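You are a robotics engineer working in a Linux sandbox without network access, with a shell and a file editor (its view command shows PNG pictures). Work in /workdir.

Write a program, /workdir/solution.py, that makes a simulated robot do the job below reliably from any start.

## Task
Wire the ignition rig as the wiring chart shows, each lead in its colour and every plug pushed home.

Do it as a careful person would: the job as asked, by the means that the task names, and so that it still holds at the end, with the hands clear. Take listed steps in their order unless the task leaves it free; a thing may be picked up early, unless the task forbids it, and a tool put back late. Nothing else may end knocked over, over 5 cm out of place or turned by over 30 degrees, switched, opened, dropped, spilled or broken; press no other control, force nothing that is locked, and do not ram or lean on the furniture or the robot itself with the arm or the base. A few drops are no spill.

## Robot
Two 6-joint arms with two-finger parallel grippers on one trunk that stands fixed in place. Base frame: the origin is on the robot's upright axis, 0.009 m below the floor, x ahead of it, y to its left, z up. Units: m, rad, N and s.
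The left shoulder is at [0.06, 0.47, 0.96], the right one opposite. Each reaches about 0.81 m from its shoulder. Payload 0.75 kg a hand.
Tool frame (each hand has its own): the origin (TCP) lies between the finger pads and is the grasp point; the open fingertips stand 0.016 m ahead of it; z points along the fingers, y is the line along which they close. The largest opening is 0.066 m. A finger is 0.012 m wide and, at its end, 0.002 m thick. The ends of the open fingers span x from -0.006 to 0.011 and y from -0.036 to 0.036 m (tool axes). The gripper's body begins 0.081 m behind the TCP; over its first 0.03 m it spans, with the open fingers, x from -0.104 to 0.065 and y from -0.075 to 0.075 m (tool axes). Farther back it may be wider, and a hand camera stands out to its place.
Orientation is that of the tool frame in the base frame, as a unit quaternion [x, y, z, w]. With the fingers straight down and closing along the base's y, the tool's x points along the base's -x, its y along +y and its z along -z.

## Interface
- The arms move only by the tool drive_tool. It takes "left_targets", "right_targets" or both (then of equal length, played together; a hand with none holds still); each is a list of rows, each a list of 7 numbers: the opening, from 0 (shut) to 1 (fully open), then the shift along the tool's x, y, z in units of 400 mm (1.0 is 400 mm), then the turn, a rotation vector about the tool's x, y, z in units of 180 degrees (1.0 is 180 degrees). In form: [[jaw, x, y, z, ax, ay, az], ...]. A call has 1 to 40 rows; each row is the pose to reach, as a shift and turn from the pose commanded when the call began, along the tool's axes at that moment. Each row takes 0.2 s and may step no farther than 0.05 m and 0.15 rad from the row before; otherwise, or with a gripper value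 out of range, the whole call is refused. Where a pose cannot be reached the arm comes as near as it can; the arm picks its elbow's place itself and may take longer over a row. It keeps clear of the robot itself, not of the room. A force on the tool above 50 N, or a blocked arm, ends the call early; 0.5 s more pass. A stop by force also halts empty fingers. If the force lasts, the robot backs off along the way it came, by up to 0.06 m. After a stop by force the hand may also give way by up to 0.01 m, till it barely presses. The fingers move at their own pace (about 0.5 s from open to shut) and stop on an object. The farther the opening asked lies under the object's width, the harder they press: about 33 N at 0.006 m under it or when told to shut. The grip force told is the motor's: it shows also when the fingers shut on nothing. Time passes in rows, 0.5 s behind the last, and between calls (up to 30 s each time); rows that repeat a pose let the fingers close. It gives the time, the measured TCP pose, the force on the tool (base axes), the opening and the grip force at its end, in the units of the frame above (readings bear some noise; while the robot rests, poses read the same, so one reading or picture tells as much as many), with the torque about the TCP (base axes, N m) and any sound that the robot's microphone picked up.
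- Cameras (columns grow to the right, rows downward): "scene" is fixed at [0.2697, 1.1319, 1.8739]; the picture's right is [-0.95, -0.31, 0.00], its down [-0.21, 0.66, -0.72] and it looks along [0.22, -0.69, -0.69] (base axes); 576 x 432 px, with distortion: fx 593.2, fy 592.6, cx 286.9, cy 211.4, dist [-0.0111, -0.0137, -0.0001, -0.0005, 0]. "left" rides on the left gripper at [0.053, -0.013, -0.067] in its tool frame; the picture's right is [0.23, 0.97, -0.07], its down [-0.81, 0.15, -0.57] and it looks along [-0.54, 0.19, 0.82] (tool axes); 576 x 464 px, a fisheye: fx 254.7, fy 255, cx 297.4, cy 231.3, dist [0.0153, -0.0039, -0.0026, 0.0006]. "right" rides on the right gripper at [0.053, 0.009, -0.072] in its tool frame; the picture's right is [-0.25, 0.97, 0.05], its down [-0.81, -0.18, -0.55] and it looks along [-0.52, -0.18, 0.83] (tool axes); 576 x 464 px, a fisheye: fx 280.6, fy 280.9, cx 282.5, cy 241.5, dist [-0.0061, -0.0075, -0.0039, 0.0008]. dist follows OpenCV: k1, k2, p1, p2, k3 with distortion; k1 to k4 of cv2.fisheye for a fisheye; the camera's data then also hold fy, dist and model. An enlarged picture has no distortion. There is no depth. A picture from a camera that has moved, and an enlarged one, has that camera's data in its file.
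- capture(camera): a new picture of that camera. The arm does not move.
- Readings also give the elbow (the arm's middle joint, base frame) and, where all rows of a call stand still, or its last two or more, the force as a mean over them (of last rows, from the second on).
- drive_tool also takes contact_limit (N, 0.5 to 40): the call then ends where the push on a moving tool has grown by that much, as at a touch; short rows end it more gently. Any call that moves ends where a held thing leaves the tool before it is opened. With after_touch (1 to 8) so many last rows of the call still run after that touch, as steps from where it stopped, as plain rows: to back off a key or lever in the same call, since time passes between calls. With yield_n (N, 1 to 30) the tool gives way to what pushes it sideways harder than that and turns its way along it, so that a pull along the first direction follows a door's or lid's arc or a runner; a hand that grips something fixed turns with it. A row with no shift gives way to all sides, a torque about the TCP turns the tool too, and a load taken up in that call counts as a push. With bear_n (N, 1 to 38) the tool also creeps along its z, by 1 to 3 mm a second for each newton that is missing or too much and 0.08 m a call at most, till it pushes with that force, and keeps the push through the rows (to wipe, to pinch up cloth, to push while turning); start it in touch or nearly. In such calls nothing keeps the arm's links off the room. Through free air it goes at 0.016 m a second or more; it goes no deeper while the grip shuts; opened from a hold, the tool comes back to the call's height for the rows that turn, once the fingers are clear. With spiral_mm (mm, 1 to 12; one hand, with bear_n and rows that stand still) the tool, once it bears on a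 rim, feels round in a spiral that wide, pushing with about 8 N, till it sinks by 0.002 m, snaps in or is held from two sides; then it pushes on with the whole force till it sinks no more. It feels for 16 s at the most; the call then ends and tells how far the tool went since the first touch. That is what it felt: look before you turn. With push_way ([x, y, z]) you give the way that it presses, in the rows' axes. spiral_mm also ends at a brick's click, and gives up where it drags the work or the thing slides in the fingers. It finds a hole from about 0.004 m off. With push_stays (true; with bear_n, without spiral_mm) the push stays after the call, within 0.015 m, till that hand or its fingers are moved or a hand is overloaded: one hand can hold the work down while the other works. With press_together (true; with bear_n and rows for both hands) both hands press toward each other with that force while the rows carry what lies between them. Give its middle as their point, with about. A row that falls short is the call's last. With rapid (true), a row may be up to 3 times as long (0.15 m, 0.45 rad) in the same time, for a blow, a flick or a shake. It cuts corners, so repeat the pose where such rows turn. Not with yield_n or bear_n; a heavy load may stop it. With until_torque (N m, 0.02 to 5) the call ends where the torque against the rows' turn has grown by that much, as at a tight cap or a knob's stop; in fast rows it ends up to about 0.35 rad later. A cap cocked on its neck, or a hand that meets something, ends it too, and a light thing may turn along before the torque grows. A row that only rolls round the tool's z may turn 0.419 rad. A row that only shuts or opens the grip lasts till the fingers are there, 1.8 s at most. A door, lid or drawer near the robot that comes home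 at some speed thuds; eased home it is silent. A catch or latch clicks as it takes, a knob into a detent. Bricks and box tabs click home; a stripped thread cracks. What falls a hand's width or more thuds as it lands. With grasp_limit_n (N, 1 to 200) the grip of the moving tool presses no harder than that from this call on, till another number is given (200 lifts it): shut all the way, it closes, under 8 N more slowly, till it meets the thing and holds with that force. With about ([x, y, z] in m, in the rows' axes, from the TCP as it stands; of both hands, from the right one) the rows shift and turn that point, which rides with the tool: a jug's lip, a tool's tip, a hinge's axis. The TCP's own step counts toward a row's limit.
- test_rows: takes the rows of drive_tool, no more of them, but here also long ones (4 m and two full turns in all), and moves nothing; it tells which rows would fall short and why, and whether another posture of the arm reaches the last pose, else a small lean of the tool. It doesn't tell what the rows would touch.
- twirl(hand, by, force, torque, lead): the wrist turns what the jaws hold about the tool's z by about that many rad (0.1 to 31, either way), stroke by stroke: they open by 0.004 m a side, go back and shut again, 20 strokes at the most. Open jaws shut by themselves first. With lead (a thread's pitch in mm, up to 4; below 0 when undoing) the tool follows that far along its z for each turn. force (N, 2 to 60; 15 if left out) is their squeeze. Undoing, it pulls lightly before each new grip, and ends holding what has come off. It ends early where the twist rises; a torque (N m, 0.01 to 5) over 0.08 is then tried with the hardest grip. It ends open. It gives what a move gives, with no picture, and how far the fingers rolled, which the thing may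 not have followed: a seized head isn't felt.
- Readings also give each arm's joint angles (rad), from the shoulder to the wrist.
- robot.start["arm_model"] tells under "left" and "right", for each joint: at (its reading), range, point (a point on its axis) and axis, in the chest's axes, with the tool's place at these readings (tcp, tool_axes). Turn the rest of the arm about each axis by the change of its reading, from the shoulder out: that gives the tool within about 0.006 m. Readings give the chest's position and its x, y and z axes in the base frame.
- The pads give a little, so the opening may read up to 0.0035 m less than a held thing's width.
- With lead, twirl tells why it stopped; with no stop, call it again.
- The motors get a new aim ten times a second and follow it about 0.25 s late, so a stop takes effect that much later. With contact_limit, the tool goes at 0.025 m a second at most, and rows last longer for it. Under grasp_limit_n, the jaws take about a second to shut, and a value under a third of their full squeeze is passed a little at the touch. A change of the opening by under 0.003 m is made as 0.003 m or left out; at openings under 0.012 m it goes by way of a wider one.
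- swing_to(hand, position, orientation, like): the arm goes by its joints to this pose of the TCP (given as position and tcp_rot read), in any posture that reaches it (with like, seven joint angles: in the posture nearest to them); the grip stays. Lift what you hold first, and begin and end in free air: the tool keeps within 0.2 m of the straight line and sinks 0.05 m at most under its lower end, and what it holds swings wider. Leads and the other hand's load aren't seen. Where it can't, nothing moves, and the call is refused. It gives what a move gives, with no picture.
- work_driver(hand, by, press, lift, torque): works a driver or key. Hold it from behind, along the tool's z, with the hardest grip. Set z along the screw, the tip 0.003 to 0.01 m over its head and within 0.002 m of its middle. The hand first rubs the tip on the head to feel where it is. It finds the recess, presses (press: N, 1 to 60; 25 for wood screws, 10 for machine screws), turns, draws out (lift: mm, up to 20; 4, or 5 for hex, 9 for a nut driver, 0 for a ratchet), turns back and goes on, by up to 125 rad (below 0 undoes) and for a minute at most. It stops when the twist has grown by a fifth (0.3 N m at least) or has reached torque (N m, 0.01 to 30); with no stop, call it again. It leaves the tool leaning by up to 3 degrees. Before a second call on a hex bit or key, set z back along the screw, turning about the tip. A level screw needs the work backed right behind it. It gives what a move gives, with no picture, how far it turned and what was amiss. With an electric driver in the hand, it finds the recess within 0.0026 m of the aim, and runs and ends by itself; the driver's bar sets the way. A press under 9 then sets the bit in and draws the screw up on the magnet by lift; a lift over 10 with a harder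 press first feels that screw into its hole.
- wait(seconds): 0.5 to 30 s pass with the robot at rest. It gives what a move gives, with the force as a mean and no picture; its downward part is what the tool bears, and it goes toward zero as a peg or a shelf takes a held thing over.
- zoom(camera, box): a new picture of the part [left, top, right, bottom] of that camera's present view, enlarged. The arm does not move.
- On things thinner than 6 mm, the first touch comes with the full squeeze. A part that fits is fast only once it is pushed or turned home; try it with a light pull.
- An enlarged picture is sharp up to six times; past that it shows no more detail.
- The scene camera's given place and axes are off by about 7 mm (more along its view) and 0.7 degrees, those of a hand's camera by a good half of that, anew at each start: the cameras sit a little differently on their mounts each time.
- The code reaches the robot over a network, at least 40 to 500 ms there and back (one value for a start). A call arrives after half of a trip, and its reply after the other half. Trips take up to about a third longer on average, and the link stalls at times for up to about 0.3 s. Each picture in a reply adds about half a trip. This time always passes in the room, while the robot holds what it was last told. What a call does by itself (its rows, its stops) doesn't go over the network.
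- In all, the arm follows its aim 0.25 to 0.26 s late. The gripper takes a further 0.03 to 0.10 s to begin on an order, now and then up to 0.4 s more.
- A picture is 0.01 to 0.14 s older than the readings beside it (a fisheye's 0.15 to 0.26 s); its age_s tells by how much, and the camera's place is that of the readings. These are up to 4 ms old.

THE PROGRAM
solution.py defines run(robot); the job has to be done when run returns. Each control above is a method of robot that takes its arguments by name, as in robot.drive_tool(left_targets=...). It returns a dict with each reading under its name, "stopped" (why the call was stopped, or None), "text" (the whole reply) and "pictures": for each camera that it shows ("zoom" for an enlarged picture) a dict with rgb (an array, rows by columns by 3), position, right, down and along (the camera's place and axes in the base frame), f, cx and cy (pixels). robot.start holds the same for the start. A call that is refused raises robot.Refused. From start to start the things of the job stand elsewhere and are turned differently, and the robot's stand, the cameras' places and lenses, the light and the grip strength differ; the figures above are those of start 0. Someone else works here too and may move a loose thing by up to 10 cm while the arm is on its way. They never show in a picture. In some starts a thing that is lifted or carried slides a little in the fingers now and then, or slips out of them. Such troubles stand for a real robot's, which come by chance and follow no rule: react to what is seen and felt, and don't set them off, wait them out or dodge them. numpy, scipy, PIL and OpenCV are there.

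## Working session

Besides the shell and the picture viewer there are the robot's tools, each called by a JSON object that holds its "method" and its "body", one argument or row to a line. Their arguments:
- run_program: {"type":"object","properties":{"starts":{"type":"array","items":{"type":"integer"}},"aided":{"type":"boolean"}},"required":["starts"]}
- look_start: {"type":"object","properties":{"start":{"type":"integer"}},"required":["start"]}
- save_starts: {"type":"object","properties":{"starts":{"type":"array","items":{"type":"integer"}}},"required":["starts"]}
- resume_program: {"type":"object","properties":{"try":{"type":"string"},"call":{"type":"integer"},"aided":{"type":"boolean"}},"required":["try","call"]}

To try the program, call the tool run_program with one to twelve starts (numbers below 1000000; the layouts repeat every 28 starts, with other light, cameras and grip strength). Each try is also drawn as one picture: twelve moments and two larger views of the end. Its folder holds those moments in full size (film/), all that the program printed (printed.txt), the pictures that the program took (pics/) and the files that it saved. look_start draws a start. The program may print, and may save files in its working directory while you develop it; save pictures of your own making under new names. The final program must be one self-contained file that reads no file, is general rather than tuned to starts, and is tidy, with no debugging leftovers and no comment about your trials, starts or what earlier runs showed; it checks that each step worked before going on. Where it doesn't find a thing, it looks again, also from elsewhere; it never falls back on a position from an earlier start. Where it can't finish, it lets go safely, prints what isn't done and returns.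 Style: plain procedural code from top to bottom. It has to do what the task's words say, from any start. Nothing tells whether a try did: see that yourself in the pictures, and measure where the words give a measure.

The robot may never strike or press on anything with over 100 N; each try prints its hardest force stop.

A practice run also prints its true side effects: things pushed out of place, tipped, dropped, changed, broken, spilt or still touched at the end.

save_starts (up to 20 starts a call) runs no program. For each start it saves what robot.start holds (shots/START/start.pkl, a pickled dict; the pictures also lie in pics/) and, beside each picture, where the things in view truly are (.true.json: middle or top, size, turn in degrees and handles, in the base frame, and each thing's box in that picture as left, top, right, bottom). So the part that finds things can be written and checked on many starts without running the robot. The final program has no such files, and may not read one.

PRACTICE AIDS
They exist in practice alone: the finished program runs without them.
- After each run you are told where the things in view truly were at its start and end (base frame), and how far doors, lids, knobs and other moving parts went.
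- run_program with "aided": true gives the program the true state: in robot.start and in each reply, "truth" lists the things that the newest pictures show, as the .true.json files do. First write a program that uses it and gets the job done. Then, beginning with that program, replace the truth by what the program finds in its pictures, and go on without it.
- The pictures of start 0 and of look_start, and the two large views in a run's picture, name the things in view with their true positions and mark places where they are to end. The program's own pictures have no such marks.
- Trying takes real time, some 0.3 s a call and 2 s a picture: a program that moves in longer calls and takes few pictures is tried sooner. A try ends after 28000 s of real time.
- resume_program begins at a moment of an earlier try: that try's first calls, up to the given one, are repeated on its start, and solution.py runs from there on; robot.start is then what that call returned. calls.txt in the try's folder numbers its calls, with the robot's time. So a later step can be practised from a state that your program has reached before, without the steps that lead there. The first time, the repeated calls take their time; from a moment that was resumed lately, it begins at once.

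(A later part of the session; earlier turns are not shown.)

```bash
cd /workdir && ls src dev && wc -l src/* && cat src/10_head* src/20_arm*
```

```text
dev:
ba.py
ba2.py
base0.py
build.sh
cal.py
cal2.py
cal3.py
charts.py
dbg.py
e1.py
e2.py
e3.py
e4.py
e5.py
e6.py
e7.py
e8.py
e9.py
feas.py
model.pkl
mont.py
plan0.py
poses.pkl
rigs.pkl
rigs.py
seed.pkl
seed.py
stiff.py
t.py
t1.py
t2.py
t3.py
t4.py
util.py
vis0.py

src:
10_head.py
20_arm.py
30_pictures.py
40_rig.py
50_plugs.py
55_room.py
60_setup.py
70_handling.py
80_plugging.py
85_plan.py
90_main.py
  112 src/10_head.py
  207 src/20_arm.py
  102 src/30_pictures.py
  194 src/40_rig.py
  216 src/50_plugs.py
  230 src/55_room.py
   63 src/60_setup.py
  260 src/70_handling.py
  151 src/80_plugging.py
   57 src/85_plan.py
   68 src/90_main.py
 1660 total
"""Wire the ignition rig as its chart shows.

The rig is found with the hand cameras and serves as the target on which both arms are calibrated.
Each lead is lifted by one plug, the other hand takes the plug that hangs down, and both plugs are
then steered into their sockets by sight and pushed home.
"""
import cv2
import numpy as np
from scipy.spatial.transform import Rotation

HANDS = ("left", "right")
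OTHER = {"left": "right", "right": "left"}
SIDE = {"left": 1.0, "right": -1.0}
UP = np.array([0.0, 0.0, 1.0])

job = {}   # what is known of the rig and of the work done so far
arms = {}  # for each hand: its joints, its last command, its calibration and what it holds


class Trouble(Exception):
    """A step did not work."""


# ---------------------------------------------------------------- geometry

def unit(v):
    v = np.asarray(v, float)
    return v / np.maximum(np.linalg.norm(v, axis=-1, keepdims=True), 1e-12)


def length(v):
    return np.linalg.norm(v, axis=-1)


def angle_between(a, b):
    return np.arccos(np.clip(np.sum(unit(a) * unit(b), axis=-1), -1, 1))


def about(axis, angle):
    """Rotation matrices about x, y or z (0, 1 or 2)."""
    angle = np.asarray(angle, float)
    i, j = (axis + 1) % 3, (axis + 2) % 3
    R = np.zeros(angle.shape + (3, 3))
    R[..., axis, axis] = 1
    R[..., i, i] = R[..., j, j] = np.cos(angle)
    R[..., j, i] = np.sin(angle)
    R[..., i, j] = -np.sin(angle)
    return R


def rotation(vector):
    return Rotation.from_rotvec(vector).as_matrix()


def turn_of(R):
    return Rotation.from_matrix(R).as_rotvec()


def turn_onto(a, b):
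    """The least rotation that takes direction a to direction b."""
    return rotation(unit(np.cross(a, b)) * angle_between(a, b))


def axes(z, x):
    """Rotation matrices with this z axis and the x axis as near to x as it can be."""
    z = unit(z)
    y = unit(np.cross(z, x))
    return np.stack(np.broadcast_arrays(np.cross(y, z), y, z), axis=-1)


def pose(R, p):
    T = np.zeros(np.broadcast_shapes(np.shape(R)[:-2], np.shape(p)[:-1]) + (4, 4))
    T[..., :3, :3] = R
    T[..., :3, 3] = p
    T[..., 3, 3] = 1
    return T


def shifted(T, by):
    return pose(T[..., :3, :3], T[..., :3, 3] + by)


def nudged(T, d):
    """The pose T moved by the shift d[:3] and the turn d[3:] in its own axes."""
    return T @ pose(rotation(d[..., 3:]), d[..., :3])


def gap(A, B):
    """The nudge that takes pose A to pose B."""
    D = np.linalg.inv(A) @ B
    turn = turn_of(D[..., :3, :3].reshape(-1, 3, 3)).reshape(D.shape[:-2] + (3,))
    return np.concatenate([D[..., :3, 3], turn], axis=-1)


def placed(T, points):
    """Points given in the frame or frames T."""
    points = np.asarray(points, float)
    if points.ndim == 1:
        return T[..., :3, :3] @ points + T[..., :3, 3]
    return points @ np.swapaxes(T[..., :3, :3], -1, -2) + T[..., None, :3, 3]


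def heading(angle):
    return about(2, angle)[..., 0]


def slopes(function, x, step):
    """A function's value and its derivatives by each part of x."""
    value = function(x)
    return value, np.stack([(function(x + d) - value) / step for d in np.eye(len(x)) * step], axis=-1)


# ---------------------------------------------------------------- the arms' kinematics

UPPER_ARM, FOREARM, HAND_LENGTH, ARM_BEND = 0.30584, 0.3, 0.19975, 0.19596
JOINTS = [0, 1, 3, 4, 5, 6]  # the readings' third joint is fixed


def chain(hand, q):
    """Elbow, wrist and tool pose at the joint angles q."""
    q = np.asarray(q, float)
    spin = -SIDE[hand]
    waist = about(2, spin * q[..., 0])
    elbow = arms[hand]["shoulder"] + (waist @ about(1, q[..., 1] + ARM_BEND))[..., 2] * UPPER_ARM
    fore = waist @ about(1, q[..., 1] + q[..., 2])
    wrist = elbow + fore[..., 2] * FOREARM
    R = fore @ about(2, spin * q[..., 3]) @ about(1, q[..., 4]) @ about(2, spin * q[..., 5])
    return elbow, wrist, pose(R, wrist + R[..., 2] * HAND_LENGTH)


def lean_of(hand, errors):
    """How the whole arm leans about its shoulder."""
    R = rotation([errors[6], errors[7], 0])
    return pose(R, arms[hand]["shoulder"] - R @ arms[hand]["shoulder"])


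def tool_pose(hand, q=None, errors=None):
    """Where the tool truly is at the joint readings q."""
    q = arms[hand]["q"] if q is None else q
    errors = arms[hand]["errors"] if errors is None else errors
    return lean_of(hand, errors) @ chain(hand, q + errors[:6])[2]


def mount_of(hand, errors=None):
    """The camera's true pose in the tool frame."""
    errors = arms[hand]["errors"] if errors is None else errors
    return nudged(arms[hand]["mount"], errors[8:])


def reach_for(hand, target, end):
    """The first three true joint angles that bring a point of the forearm's frame to the target."""
    target = target - arms[hand]["shoulder"]
    out = np.sqrt(np.maximum(target[..., 0] ** 2 + target[..., 1] ** 2 - end[..., 1] ** 2, 1e-4))
    waist = np.arctan2(target[..., 1], target[..., 0]) - np.arctan2(end[..., 1], out)
    link = np.hypot(end[..., 0], end[..., 2])
    far = np.minimum(np.hypot(out, target[..., 2]), UPPER_ARM + link - 0.002)
    slope = np.arctan2(out, target[..., 2])
    upper = slope - np.arccos(np.clip((UPPER_ARM ** 2 + far ** 2 - link ** 2) / (2 * UPPER_ARM * far), -1, 1))
    fore = slope + np.arccos(np.clip((link ** 2 + far ** 2 - UPPER_ARM ** 2) / (2 * link * far), -1, 1))
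    fore = fore - np.arctan2(end[..., 0], end[..., 2])
    return np.stack([-SIDE[hand] * waist, upper - ARM_BEND, fore - upper + ARM_BEND], axis=-1)


def joints_for(hand, T):
    """The joint readings at which the tool truly has the pose T."""
    errors = arms[hand]["errors"]
    spin = -SIDE[hand]
    T = np.linalg.inv(lean_of(hand, errors)) @ T
    q = reach_for(hand, T[..., :3, 3] - HAND_LENGTH * T[..., :3, 2], UP * FOREARM)
    M = np.swapaxes(about(2, spin * q[..., 0]) @ about(1, q[..., 1] + q[..., 2]), -1, -2) @ T[..., :3, :3]
    wrist = np.stack([spin * np.arctan2(M[..., 1, 2], M[..., 0, 2]), np.arccos(np.clip(M[..., 2, 2], -1, 1)),
                      spin * np.arctan2(M[..., 2, 1], -M[..., 2, 0])], axis=-1)
    return np.concatenate([q, wrist], axis=-1) - errors[:6]


def ease_of(hand, q):
    """How far (rad) a posture is from the joints' limits, a stretched arm and a straight wrist."""
    low, high = arms[hand]["range"].T
    ease = np.minimum(q - low, high - q).min(axis=-1) - 0.08
    return np.minimum(ease, np.minimum(q[..., 4] - 0.25, q[..., 2] - 0.42))


def way_between(hand, q0, q1, share):
    """Postures at these shares of the way: the TCP goes straight while the wrist's joints turn evenly."""
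    errors = arms[hand]["errors"]
    share = np.asarray(share)[:, None]
    q = q0 + (q1 - q0) * share + errors[:6]
    start, end = chain(hand, np.array([q0, q1]) + errors[:6])[2][:, :3, 3]
    tcp = UP * FOREARM + (about(2, -SIDE[hand] * q[:, 3]) @ about(1, q[:, 4]))[..., 2] * HAND_LENGTH
    q[:, :3] = reach_for(hand, start + (end - start) * share, tcp)
    return np.clip(q - errors[:6], *(arms[hand]["range"] + [0.05, -0.05]).T)


def joint_effects(hand, q):
    """The tool's shift and turn in base axes for each joint's turn (6 by 6)."""
    T = tool_pose(hand, q)
    local = gap(T, tool_pose(hand, q + np.eye(6) * 1e-5)).T / 1e-5
    return np.vstack([T[:3, :3] @ local[:3], T[:3, :3] @ local[3:]])


def sag_and_friction(hand, q):
    """How far (rad) each command has to lead its joint against the arm's weight and against friction."""
    elbow, wrist, T = chain(hand, q)
    out = heading(-SIDE[hand] * q[0])
    palm = wrist + T[:3, :3] @ [-0.012, 0, 0.09]
    fore = 0.38 * elbow + 0.62 * wrist
    on_elbow = (7.2 * (fore - elbow) + 7.8 * (palm - elbow)) @ out
    on_shoulder = on_elbow + 20.5 * (elbow - arms[hand]["shoulder"]) @ out
    on_roll = SIDE[hand] * 7.8 * unit(wrist - elbow) @ np.cross(palm - wrist, UP)
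    sag = np.array([0, -2.7 * on_shoulder, -3.0 * on_elbow, -13 * on_roll, 0, 0])
    friction = np.array([4, 1.55 * abs(on_shoulder), 2.3 * abs(on_elbow), 3.5, 1.5, 4.5])
    return sag / 1000, friction / 1000


# ---------------------------------------------------------------- moving

JAW_SPAN = 0.066


def read_pose(reply, hand):
    return pose(Rotation.from_quat(reply[hand + "_tcp_rot"]).as_matrix(), reply[hand + "_position"])


def take_readings(reply):
    """Keep a reply's readings; the joint angles are sharpened with the tool's pose."""
    weights = 1 / np.array([0.00012] * 3 + [0.0015] * 3)
    for hand in HANDS:
        q = np.array(reply[hand + "_joint angles"])[JOINTS]
        T = chain(hand, q)[2]
        J = gap(T, chain(hand, q + np.eye(6) * 1e-5)[2]).T / 1e-5 * weights[:, None]
        q += np.linalg.solve(J.T @ J + np.eye(6) / 0.0007 ** 2, J.T @ (gap(T, read_pose(reply, hand)) * weights))
        arms[hand].update(q=q, opening=reply[hand + "_opening"], force=np.array(reply[hand + "_wrist_force"]))
    job["heard"] = str(reply.get("heard", ""))
    return reply


def wait(seconds):
    return take_readings(job["robot"].wait(seconds=seconds))


def swing(hand, q):
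    """Send the arm to a posture by an absolute order, so that its command is known from here on."""
    T = chain(hand, q)[2]
    take_readings(job["robot"].swing_to(
        hand=hand, position=T[:3, 3].tolist(), orientation=Rotation.from_matrix(T[:3, :3]).as_quat().tolist(),
        like=np.insert(q, 2, 0).tolist()))
    arms[hand].update(command=q, going=np.zeros(6))


def send(commands, **options):
    """Play lists of joint commands, for one hand or both, as rows."""
    rows = {}
    for hand, postures in commands.items():
        arm = arms[hand]
        steps = gap(chain(hand, arm["command"])[2], chain(hand, postures)[2]) / ([0.4] * 3 + [np.pi] * 3)
        rows[hand + "_targets"] = [[min(arm["jaw"] / JAW_SPAN, 1.0), *step] for step in steps.tolist()]
    reply = take_readings(job["robot"].drive_tool(**rows, **options))
    for hand, postures in commands.items():
        arms[hand]["command"] = np.array(postures[-1])
    if reply["stopped"]:
        for hand in commands:
            swing(hand, arms[hand]["q"] + sag_and_friction(hand, arms[hand]["q"])[0])
        raise Trouble("the arm was stopped: %s" % reply["stopped"])
    for hand in HANDS:
        if arms[hand]["holds"] and arms[hand]["opening"] < 0.001:
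            arms[hand]["holds"] = None
            raise Trouble("a plug has left the %s hand" % hand)


def led(hand, way):
    """The commands under which the soft joints follow a way."""
    arm = arms[hand]
    commands = []
    for before, q in zip([arm["q"], *way], way):
        arm["going"] = np.clip(arm["going"] + (q - before) / 0.0008, -1, 1)
        sag, friction = sag_and_friction(hand, q)
        commands.append(q + sag + arm["trim"][0] + (friction + arm["trim"][1]) * arm["going"])
    return commands


def move(goals, pace=1.0):
    """Take one hand or both to these postures, starting and ending gently."""
    starts = {hand: arms[hand]["q"] for hand in goals}
    count = 1
    for hand, goal in goals.items():
        T = chain(hand, way_between(hand, starts[hand], goal, np.linspace(0, 1, 21)))[2]
        steps = gap(T[:-1], T[1:]) * 20
        need = max(length(steps[:, :3]).max() / 0.022, length(steps[:, 3:]).max() / 0.075) / pace
        count = max(count, int(np.ceil(max(need, 2 * np.sqrt(need)))))
    legs = int(np.ceil(count / 40))
    t = np.linspace(0, 1, int(np.ceil(count / legs)) + 1)[1:]
    for leg in range(legs):
        share = (leg + t * t * (3 - 2 * t)) / legs
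        send({hand: led(hand, way_between(hand, starts[hand], goal, share)) for hand, goal in goals.items()})
    for hand, goal in goals.items():
        arm = arms[hand]
        if length(gap(tool_pose(hand), tool_pose(hand, goal))[:3]) > 0.02:
            swing(hand, arm["q"] + sag_and_friction(hand, arm["q"])[0])
            raise Trouble("the %s arm fell short" % hand)
        short = np.clip(goal - arm["q"], -0.006, 0.006)
        arm["trim"] = np.clip(arm["trim"] * 0.97 + [0.25 * short, 0.2 * short * arm["going"]], -0.007, 0.007)


def move_to(hand, T, within=None, pace=1.0):
    """Take the tool to a pose; with a tolerance, correct until the readings are that near."""
    q = joints_for(hand, T)
    if ease_of(hand, q) < -0.06:
        raise Trouble("a pose is out of the %s arm's reach" % hand)
    for _ in range(5):
        move({hand: q}, pace)
        if within is None or length(tool_pose(hand)[:3, 3] - T[:3, 3]) < within:
            break


def set_jaw(hand, opening, **options):
    arms[hand]["jaw"] = opening
    send({hand: [arms[hand]["command"]] * 2}, **options)
```

```bash
cd /workdir && cat src/30_pictures* src/40_rig*
```

```text
# ---------------------------------------------------------------- pictures

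def given_pose(picture):
    R = np.stack([picture["right"], picture["down"], picture["along"]], axis=1)
    return pose(Rotation.from_matrix(R).as_matrix(), picture["position"])


def look(hand, target, spread):
    """An undistorted picture toward a point; spread is the tangent of half the picture's angle."""
    lens = arms[hand]["lens"]
    camera = tool_pose(hand) @ mount_of(hand)
    ahead = placed(np.linalg.inv(camera), target)
    middle = ahead[:2] / max(ahead[2], 0.5 * length(ahead))
    size = np.array(lens["rgb"].shape[1::-1])
    half = np.full(2, spread * 0.7)
    centre = unit(middle) * np.arctan(length(middle))
    for _ in range(20):  # the box in the fisheye whose corners span the wanted square
        corners = centre + half * np.array([[-1, -1], [-1, 1], [1, -1], [1, 1]])
        flat = unit(corners) * np.tan(np.minimum(length(corners), 1.2))[:, None]
        half = half * (2 * spread / np.ptp(flat, axis=0)) ** 0.4
        centre = centre + 0.25 * (middle - (flat.min(axis=0) + flat.max(axis=0)) / 2)
    low = np.clip((centre - half) * lens["f"] + [lens["cx"], lens["cy"]], 0, size - 40)
    high = np.clip((centre + half) * lens["f"] + [lens["cx"], lens["cy"]], low + 40, size)
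    picture = job["robot"].zoom(camera=hand, box=[int(v) for v in (*low, *high)])["pictures"]["zoom"]
    return prepared(dict(rgb=picture["rgb"], f=picture["f"], centre=np.array([picture["cx"], picture["cy"]]) - 0.3,
                         pose=camera, hand=hand, q=arms[hand]["q"], opening=arms[hand]["opening"]))


def prepared(view):
    """Add the smoothed picture and its edge field (edge strength times the doubled edge angle)."""
    view["smooth"] = cv2.GaussianBlur(view["rgb"].astype(np.float32), (0, 0), 0.7)
    gx, gy = (cv2.Sobel(view["smooth"], -1, *order, scale=0.125) for order in ((1, 0), (0, 1)))
    xx, yy, xy = (gx * gx).sum(axis=2), (gy * gy).sum(axis=2), (gx * gy).sum(axis=2)
    strength = np.sqrt(xx + yy)
    view["field"] = np.dstack([xx - yy, 2 * xy]) / (strength * (strength + 12) + 1e-6)[..., None]
    return view


def pixels(view, points, camera=None):
    local = placed(np.linalg.inv(view["pose"] if camera is None else camera), points)
    return local[..., :2] / np.maximum(local[..., 2:], 1e-3) * view["f"] + view["centre"]


def inside(view, uv, margin=2):
    return np.all((uv > margin) & (uv < np.array(view["rgb"].shape[1::-1]) - 1 - margin), axis=-1)


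def sample(image, uv, border=cv2.BORDER_REPLICATE):
    return cv2.remap(image, np.clip(uv, -3e4, 3e4).astype(np.float32), None, cv2.INTER_LINEAR, borderMode=border)


def outline(view, points, tangents):
    """The pixels of points on an edge and the edge's normals in the picture."""
    uv = pixels(view, points)
    along = unit(pixels(view, points + tangents * 1e-5) - uv)
    return uv, along[:, ::-1] * [1, -1]


def outline_scores(view, uv, normals, reach):
    """How well an outline meets edges for each shift up to reach (columns, rows)."""
    ru, rv = reach
    field = cv2.split(cv2.copyMakeBorder(view["field"], rv, rv, ru, ru, cv2.BORDER_CONSTANT))
    scores = np.zeros((2 * rv + 1, 2 * ru + 1), np.float32)
    for (u, v), (a, b) in zip(np.rint(uv).astype(int), normals):
        for part, share in zip(field, (a * a - b * b, 2 * a * b)):
            cv2.scaleAdd(part[v:v + 2 * rv + 1, u:u + 2 * ru + 1], share, scores, scores)
    return scores / len(uv)


def peaks(scores, least, count, apart=5):
    """Columns and rows of the highest local maxima."""
    rows, columns = np.nonzero((scores >= cv2.dilate(scores, np.ones((apart, apart)))) & (scores > least))
    best = np.argsort(-scores[rows, columns])[:count]
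    return np.stack([columns[best], rows[best]], axis=1)


def edges_near(view, uv, normals, reach):
    """The offset along each normal to the clearest edge within reach, and that edge's strength."""
    t = np.arange(-np.ceil(2 * reach) - 2, np.ceil(2 * reach) + 3) / 2
    colours = cv2.remap(view["smooth"], (uv[:, None] + normals[:, None] * t[:, None]).astype(np.float32), None,
                        cv2.INTER_CUBIC, borderMode=cv2.BORDER_REPLICATE)
    change = colours[:, 2:] - colours[:, :-2]
    slope = length(2 * change - change.mean(axis=2, keepdims=True))
    middle = slope[:, 1:-1] * (slope[:, 1:-1] >= np.maximum(slope[:, :-2], slope[:, 2:]))
    at = (middle / (middle + 15) * (1 - 0.4 * (t[2:-2] / reach) ** 2)).argmax(axis=1) + 1
    before, top, after = (slope[np.arange(len(uv)), at + k] for k in (-1, 0, 1))
    between = np.clip(0.5 * (before - after) / np.minimum(before - 2 * top + after, -1e-3), -1, 1)
    return t[at + 1] + between * 0.5, top * (top >= np.maximum(before, after))


def outline_shift(view, uv, normals):
    """The small shift that lays a closed outline on its edges, and how well it then fits."""
    shift = np.zeros(3)
    A = np.column_stack([normals, np.ones(len(uv))])
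    for reach, slack in ((2, 1.5), (1.5, 0.7), (1.5, 0.4)):
        offset, strength = edges_near(view, uv + shift[:2] + normals * shift[2], normals, reach)
        weight = np.minimum(strength / 12, 1) / np.hypot(1, offset / slack)
        B = A.T * weight ** 2
        shift += np.linalg.solve(B @ A + np.eye(3) * 0.1, B @ offset)
    return shift[:2], weight.mean()


# ---------------------------------------------------------------- the rig
# The rig's frame lies on the bench under the middle of the row of cylinders, with x away from the
# distributor and y toward cylinder 1. Its measures are those of a rig of size 1.

SOCKETS = {name: np.array(place) / 1000 for name, place in {
    "cylinder 1": (0, 132, 108), "cylinder 2": (0, 44, 108), "cylinder 3": (0, -44, 108),
    "cylinder 4": (0, -132, 108), "far left tower": (-126.4, -24.1, 132), "far right tower": (-126.4, -68.1, 132),
    "near left tower": (-170.4, -24.1, 132), "near right tower": (-170.4, -68.1, 132),
    "centre tower": (-148.4, -46.1, 138.1), "coil tower": (-136.2, 71.6, 142.2), "coil plus": (-162.8, 94.1, 133),
    "coil minus": (-162.8, 49.1, 133), "feed": (-148.3, 158.6, 88), "points": (-148.3, -117.7, 88)}.items()}
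HOLES = {"long": 0.0063, "short": 0.0043, "bullet": 0.003}


def plug_for(socket):
    return "long" if "cylinder" in socket else "short" if "tower" in socket else "bullet"


def ring(radius, count=32):
    out = heading(np.arange(count) * 2 * np.pi / count)
    return out * radius, np.cross(UP, out)


def polygon(corners, count):
    sides = np.roll(corners, -1, axis=0) - corners
    share = (np.arange(count)[:, None] + 1) / (count + 1)
    return (corners[:, None] + sides[:, None] * share).reshape(-1, 3), np.repeat(unit(sides), count, axis=0)


def oblong(a, b):
    return polygon(np.array([[a, b, 0], [-a, b, 0], [-a, -b, 0], [a, -b, 0]]), 8)


# Flat marks by which the rig is seen: name, middle, outline and how exact (m) each is.
MARKS = [(name, place, ring(HOLES[plug_for(name)]), 0.0001) for name, place in SOCKETS.items()]
MARKS += [("label", (0, 0.1627 - 0.088 * k, 0.104), oblong(0.0131, 0.0101), 0.0001) for k in range(4)]
MARKS += [("label", (-0.1463, -0.0123, 0.1136), oblong(0.0068, 0.0054), 0.0001),
          ("label", (-0.181, 0.1586, 0.0726), oblong(0.0071, 0.0202), 0.0001)]
MARKS += [("bolt", (x, y, 0.0227), polygon(ring(0.006, 6)[0], 4), 0.0007) for x in (-0.0744, -0.2003)
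          for y in (-0.1903, 0.1903)]
MARKS += [("bolt", (x, 0.082 * k, 0.1144), polygon(ring(0.005, 6)[0], 4), 0.0007) for x in (-0.046, 0.046)
          for k in range(-2, 3)]

JOINT_PLAY = np.array([0.014, 0.002, 0.002, 0.004, 0.004, 0.004])
ERROR_SPREAD = np.array([0.02] * 3 + [0.06] * 3 + [0.005] * 2 + [0.004] * 3 + [0.007] * 3)
RIG_SPREAD = np.array([0.02, 0.02, 0.015, 0.05, 0.05])


def rig_frame(rig=None):
    x, y, z, yaw, size = job["rig"] if rig is None else rig
    return pose(about(2, yaw) * size, [x, y, z])


def on_rig(points):
    return placed(rig_frame(), points)


def bench():
    return job["rig"][2]


def size():
    return job["rig"][4]


def camera_spread(view):
    """The covariance of a calibrated camera's pose."""
    hand, q = view["hand"], view["q"]
    J = gap(tool_pose(hand, q) @ mount_of(hand), tool_pose(hand, q + np.diag(JOINT_PLAY) * 0.01) @ mount_of(hand))
    return J.T @ J * 1e4 + np.diag([0.0007] * 3 + [0.001] * 3) ** 2


def find_marks(view, spread):
    """Candidates for the marks in view: place, pixel, score, exactness (px) and the mark's number."""
    found = []
    for number, (name, middle, (points, tangents), exact) in enumerate(MARKS):
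        place = on_rig(middle)
        sight = place - view["pose"][:3, 3]
        if name in job["plugged"] or unit(sight)[2] > -0.2 or unit(sight) @ view["pose"][:3, 2] < 0.3:
            continue
        uv, normals = outline(view, on_rig(points + middle), tangents @ rig_frame()[:3, :3].T)
        if not inside(view, uv).all() or np.ptp(uv, axis=0).max() < 7:
            continue
        pixel, J = slopes(lambda d: pixels(view, place, nudged(view["pose"], d)), np.zeros(6), 1e-5)
        reach = np.clip(2.5 * np.sqrt(np.diag(J @ spread @ J.T)) + 3, 0, 150).astype(int)
        scores = outline_scores(view, uv, normals, reach)
        for peak in peaks(scores, 0.25, 3 if reach.max() > 8 else 1):
            shift, fit = outline_shift(view, uv + peak - reach, normals)
            if fit > 0.45:
                found.append((place, pixel + peak - reach + shift, scores[peak[1], peak[0]],
                              np.hypot(0.3, exact * view["f"] / length(sight)), number))
    return [np.array(column) for column in zip(*found)]


def agreeing_marks(misses, J, scores, exact, numbers, spread):
    """The best set of candidates that one camera pose explains, gathered greedily from several seeds."""
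    best, best_gain = [], 0
    noise = np.eye(2) * exact[:, None, None] ** 2
    for seed in np.argsort(-scores)[:12]:
        d, P, chosen, total = np.zeros(6), spread, [], 0
        while True:
            S = J @ P @ np.swapaxes(J, 1, 2) + noise
            miss = misses - J @ d
            unlikely = np.einsum("ni,nij,nj->n", miss, np.linalg.inv(S), miss)
            gain = 16 * scores - 0.5 * unlikely - 0.5 * np.log(np.linalg.det(S))
            gain[np.isin(numbers, numbers[chosen]) | (unlikely > 12)] = -99
            k = gain.argmax() if chosen else seed
            if chosen and gain[k] < 0:
                break
            K = P @ J[k].T @ np.linalg.inv(S[k])
            d, P, total = d + K @ miss[k], P - K @ J[k] @ P, total + gain[k]
            chosen.append(k)
        if total > best_gain:
            best, best_gain = chosen, total
    return best


def locate(view, spread=None):
    """Correct a view's camera pose by the rig's marks; gives the names of the marks that were used."""
    spread = camera_spread(view) if spread is None else spread
    start, search = view["pose"], spread
    for slack in (2.5, 0.5):
        candidates = find_marks(view, search)
        if candidates:
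            places, uv, scores, exact, numbers = candidates
            expected, J = slopes(lambda d: pixels(view, places, nudged(view["pose"], d)), np.zeros(6), 1e-5)
            chosen = agreeing_marks(uv - expected, J, scores, exact + slack, numbers, search)
        if not candidates or not chosen:
            view["pose"] = start
            return []
        d = gap(start, view["pose"])
        for _ in range(5):
            expected, J = slopes(lambda d: pixels(view, places[chosen], nudged(start, d)), d, 1e-5)
            miss = uv[chosen] - expected
            weight = 1 / (exact[chosen] ** 2 + np.minimum(length(miss), 6) ** 2 / 3)
            sureness = np.einsum("n,nia,nib->ab", weight, J, J)
            search = np.linalg.inv(sureness + np.linalg.inv(spread))
            d = d + search @ (np.einsum("n,nia,ni->a", weight, J, miss) - np.linalg.solve(spread, d))
        view.update(pose=nudged(start, d), sureness=sureness)
        search = np.linalg.inv(sureness / 25 + np.linalg.inv(spread))
    return [MARKS[k][0] for k in numbers[chosen]]


def spot_rig(view):
    """The rig's rough place and turn, from its two blue covers."""
    cell = 0.004
    X, Y = np.meshgrid(np.arange(0.25, 0.95, cell), np.arange(-0.5, 0.5, cell), indexing="ij")
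    colour = sample(view["smooth"], pixels(view, np.dstack([X, Y, X * 0 + bench() + 0.105])), cv2.BORDER_CONSTANT)
    blue = np.clip((colour[..., 2] - colour[..., 0]) / (colour.sum(axis=2) + 60), -0.02, 0.15)
    u, v = np.mgrid[-60:61, -60:61] * cell
    found = []
    for yaw in np.radians(np.arange(-60, 61, 2)):
        x, y = np.abs(u * np.cos(yaw) + v * np.sin(yaw)), np.abs(v * np.cos(yaw) - u * np.sin(yaw))
        covers, around = (x > 0.03) & (x < 0.06) & (y < 0.167), (x < 0.09) & (y < 0.2)
        scores = cv2.filter2D(blue, -1, (covers - around * covers.sum() / around.sum()).astype(np.float32))
        found.append((scores.max(), X.flat[scores.argmax()], Y.flat[scores.argmax()], yaw))
    _, x, y, yaw = max(found)
    return np.array([x, y, bench(), yaw, 1.0])


def camera_on_rig(hand, q, unknowns):
    """The camera's pose in the frame of a rig of size 1, for the unknowns of the calibration."""
    errors = unknowns[5:19] if hand == "left" else unknowns[19:]
    T = np.linalg.inv(rig_frame(unknowns[:5])) @ tool_pose(hand, q, errors) @ mount_of(hand, errors)
    return pose(T[..., :3, :3] * unknowns[4], T[..., :3, 3])


def calibrate(view):
    """Add a view of the rig to the fit of the rig's place and size and of both arms' errors."""
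    hand = view["hand"]
    x = np.concatenate([job["rig"], arms["left"]["errors"], arms["right"]["errors"]])
    expected, before = camera_on_rig(hand, view["q"], x), view["pose"]
    _, J = slopes(lambda x: gap(expected, camera_on_rig(hand, view["q"], x)), x, 1e-6)
    if len(locate(view, camera_spread(view) + 1.5 * J @ job["doubt"] @ J.T)) < 10:
        return False
    noise = camera_spread(view) / 4 + np.linalg.inv(view["sureness"])
    job["sightings"].append((hand, view["q"], nudged(expected, gap(before, view["pose"]) / ([size()] * 3 + [1] * 3)),
                             np.linalg.inv(np.linalg.cholesky(noise))))
    groups = [(h, *map(np.array, zip(*[s[1:] for s in job["sightings"] if s[0] == h])))
              for h in HANDS if any(s[0] == h for s in job["sightings"])]

    def misses(x):
        return np.concatenate([np.einsum("nij,nj->ni", W, gap(seen, camera_on_rig(h, q, x)))
                               for h, q, seen, W in groups])

    prior = 1 / np.concatenate([RIG_SPREAD, ERROR_SPREAD, ERROR_SPREAD]) ** 2
    for round_ in range(4):
        miss, J = slopes(misses, x, 1e-6)
        weight = 1 / (1 + (length(miss) / 4) ** 2 * (round_ > 0))
        job["doubt"] = np.linalg.inv(np.einsum("n,nia,nib->ab", weight, J, J) + np.diag(prior))
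        x = x - job["doubt"] @ (np.einsum("n,nia,ni->a", weight, J, miss) + prior * (x - np.pad(job["spotted"], (0, 28))))
    job["rig"], arms["left"]["errors"], arms["right"]["errors"] = x[:5], x[5:19], x[19:]
    return True
```

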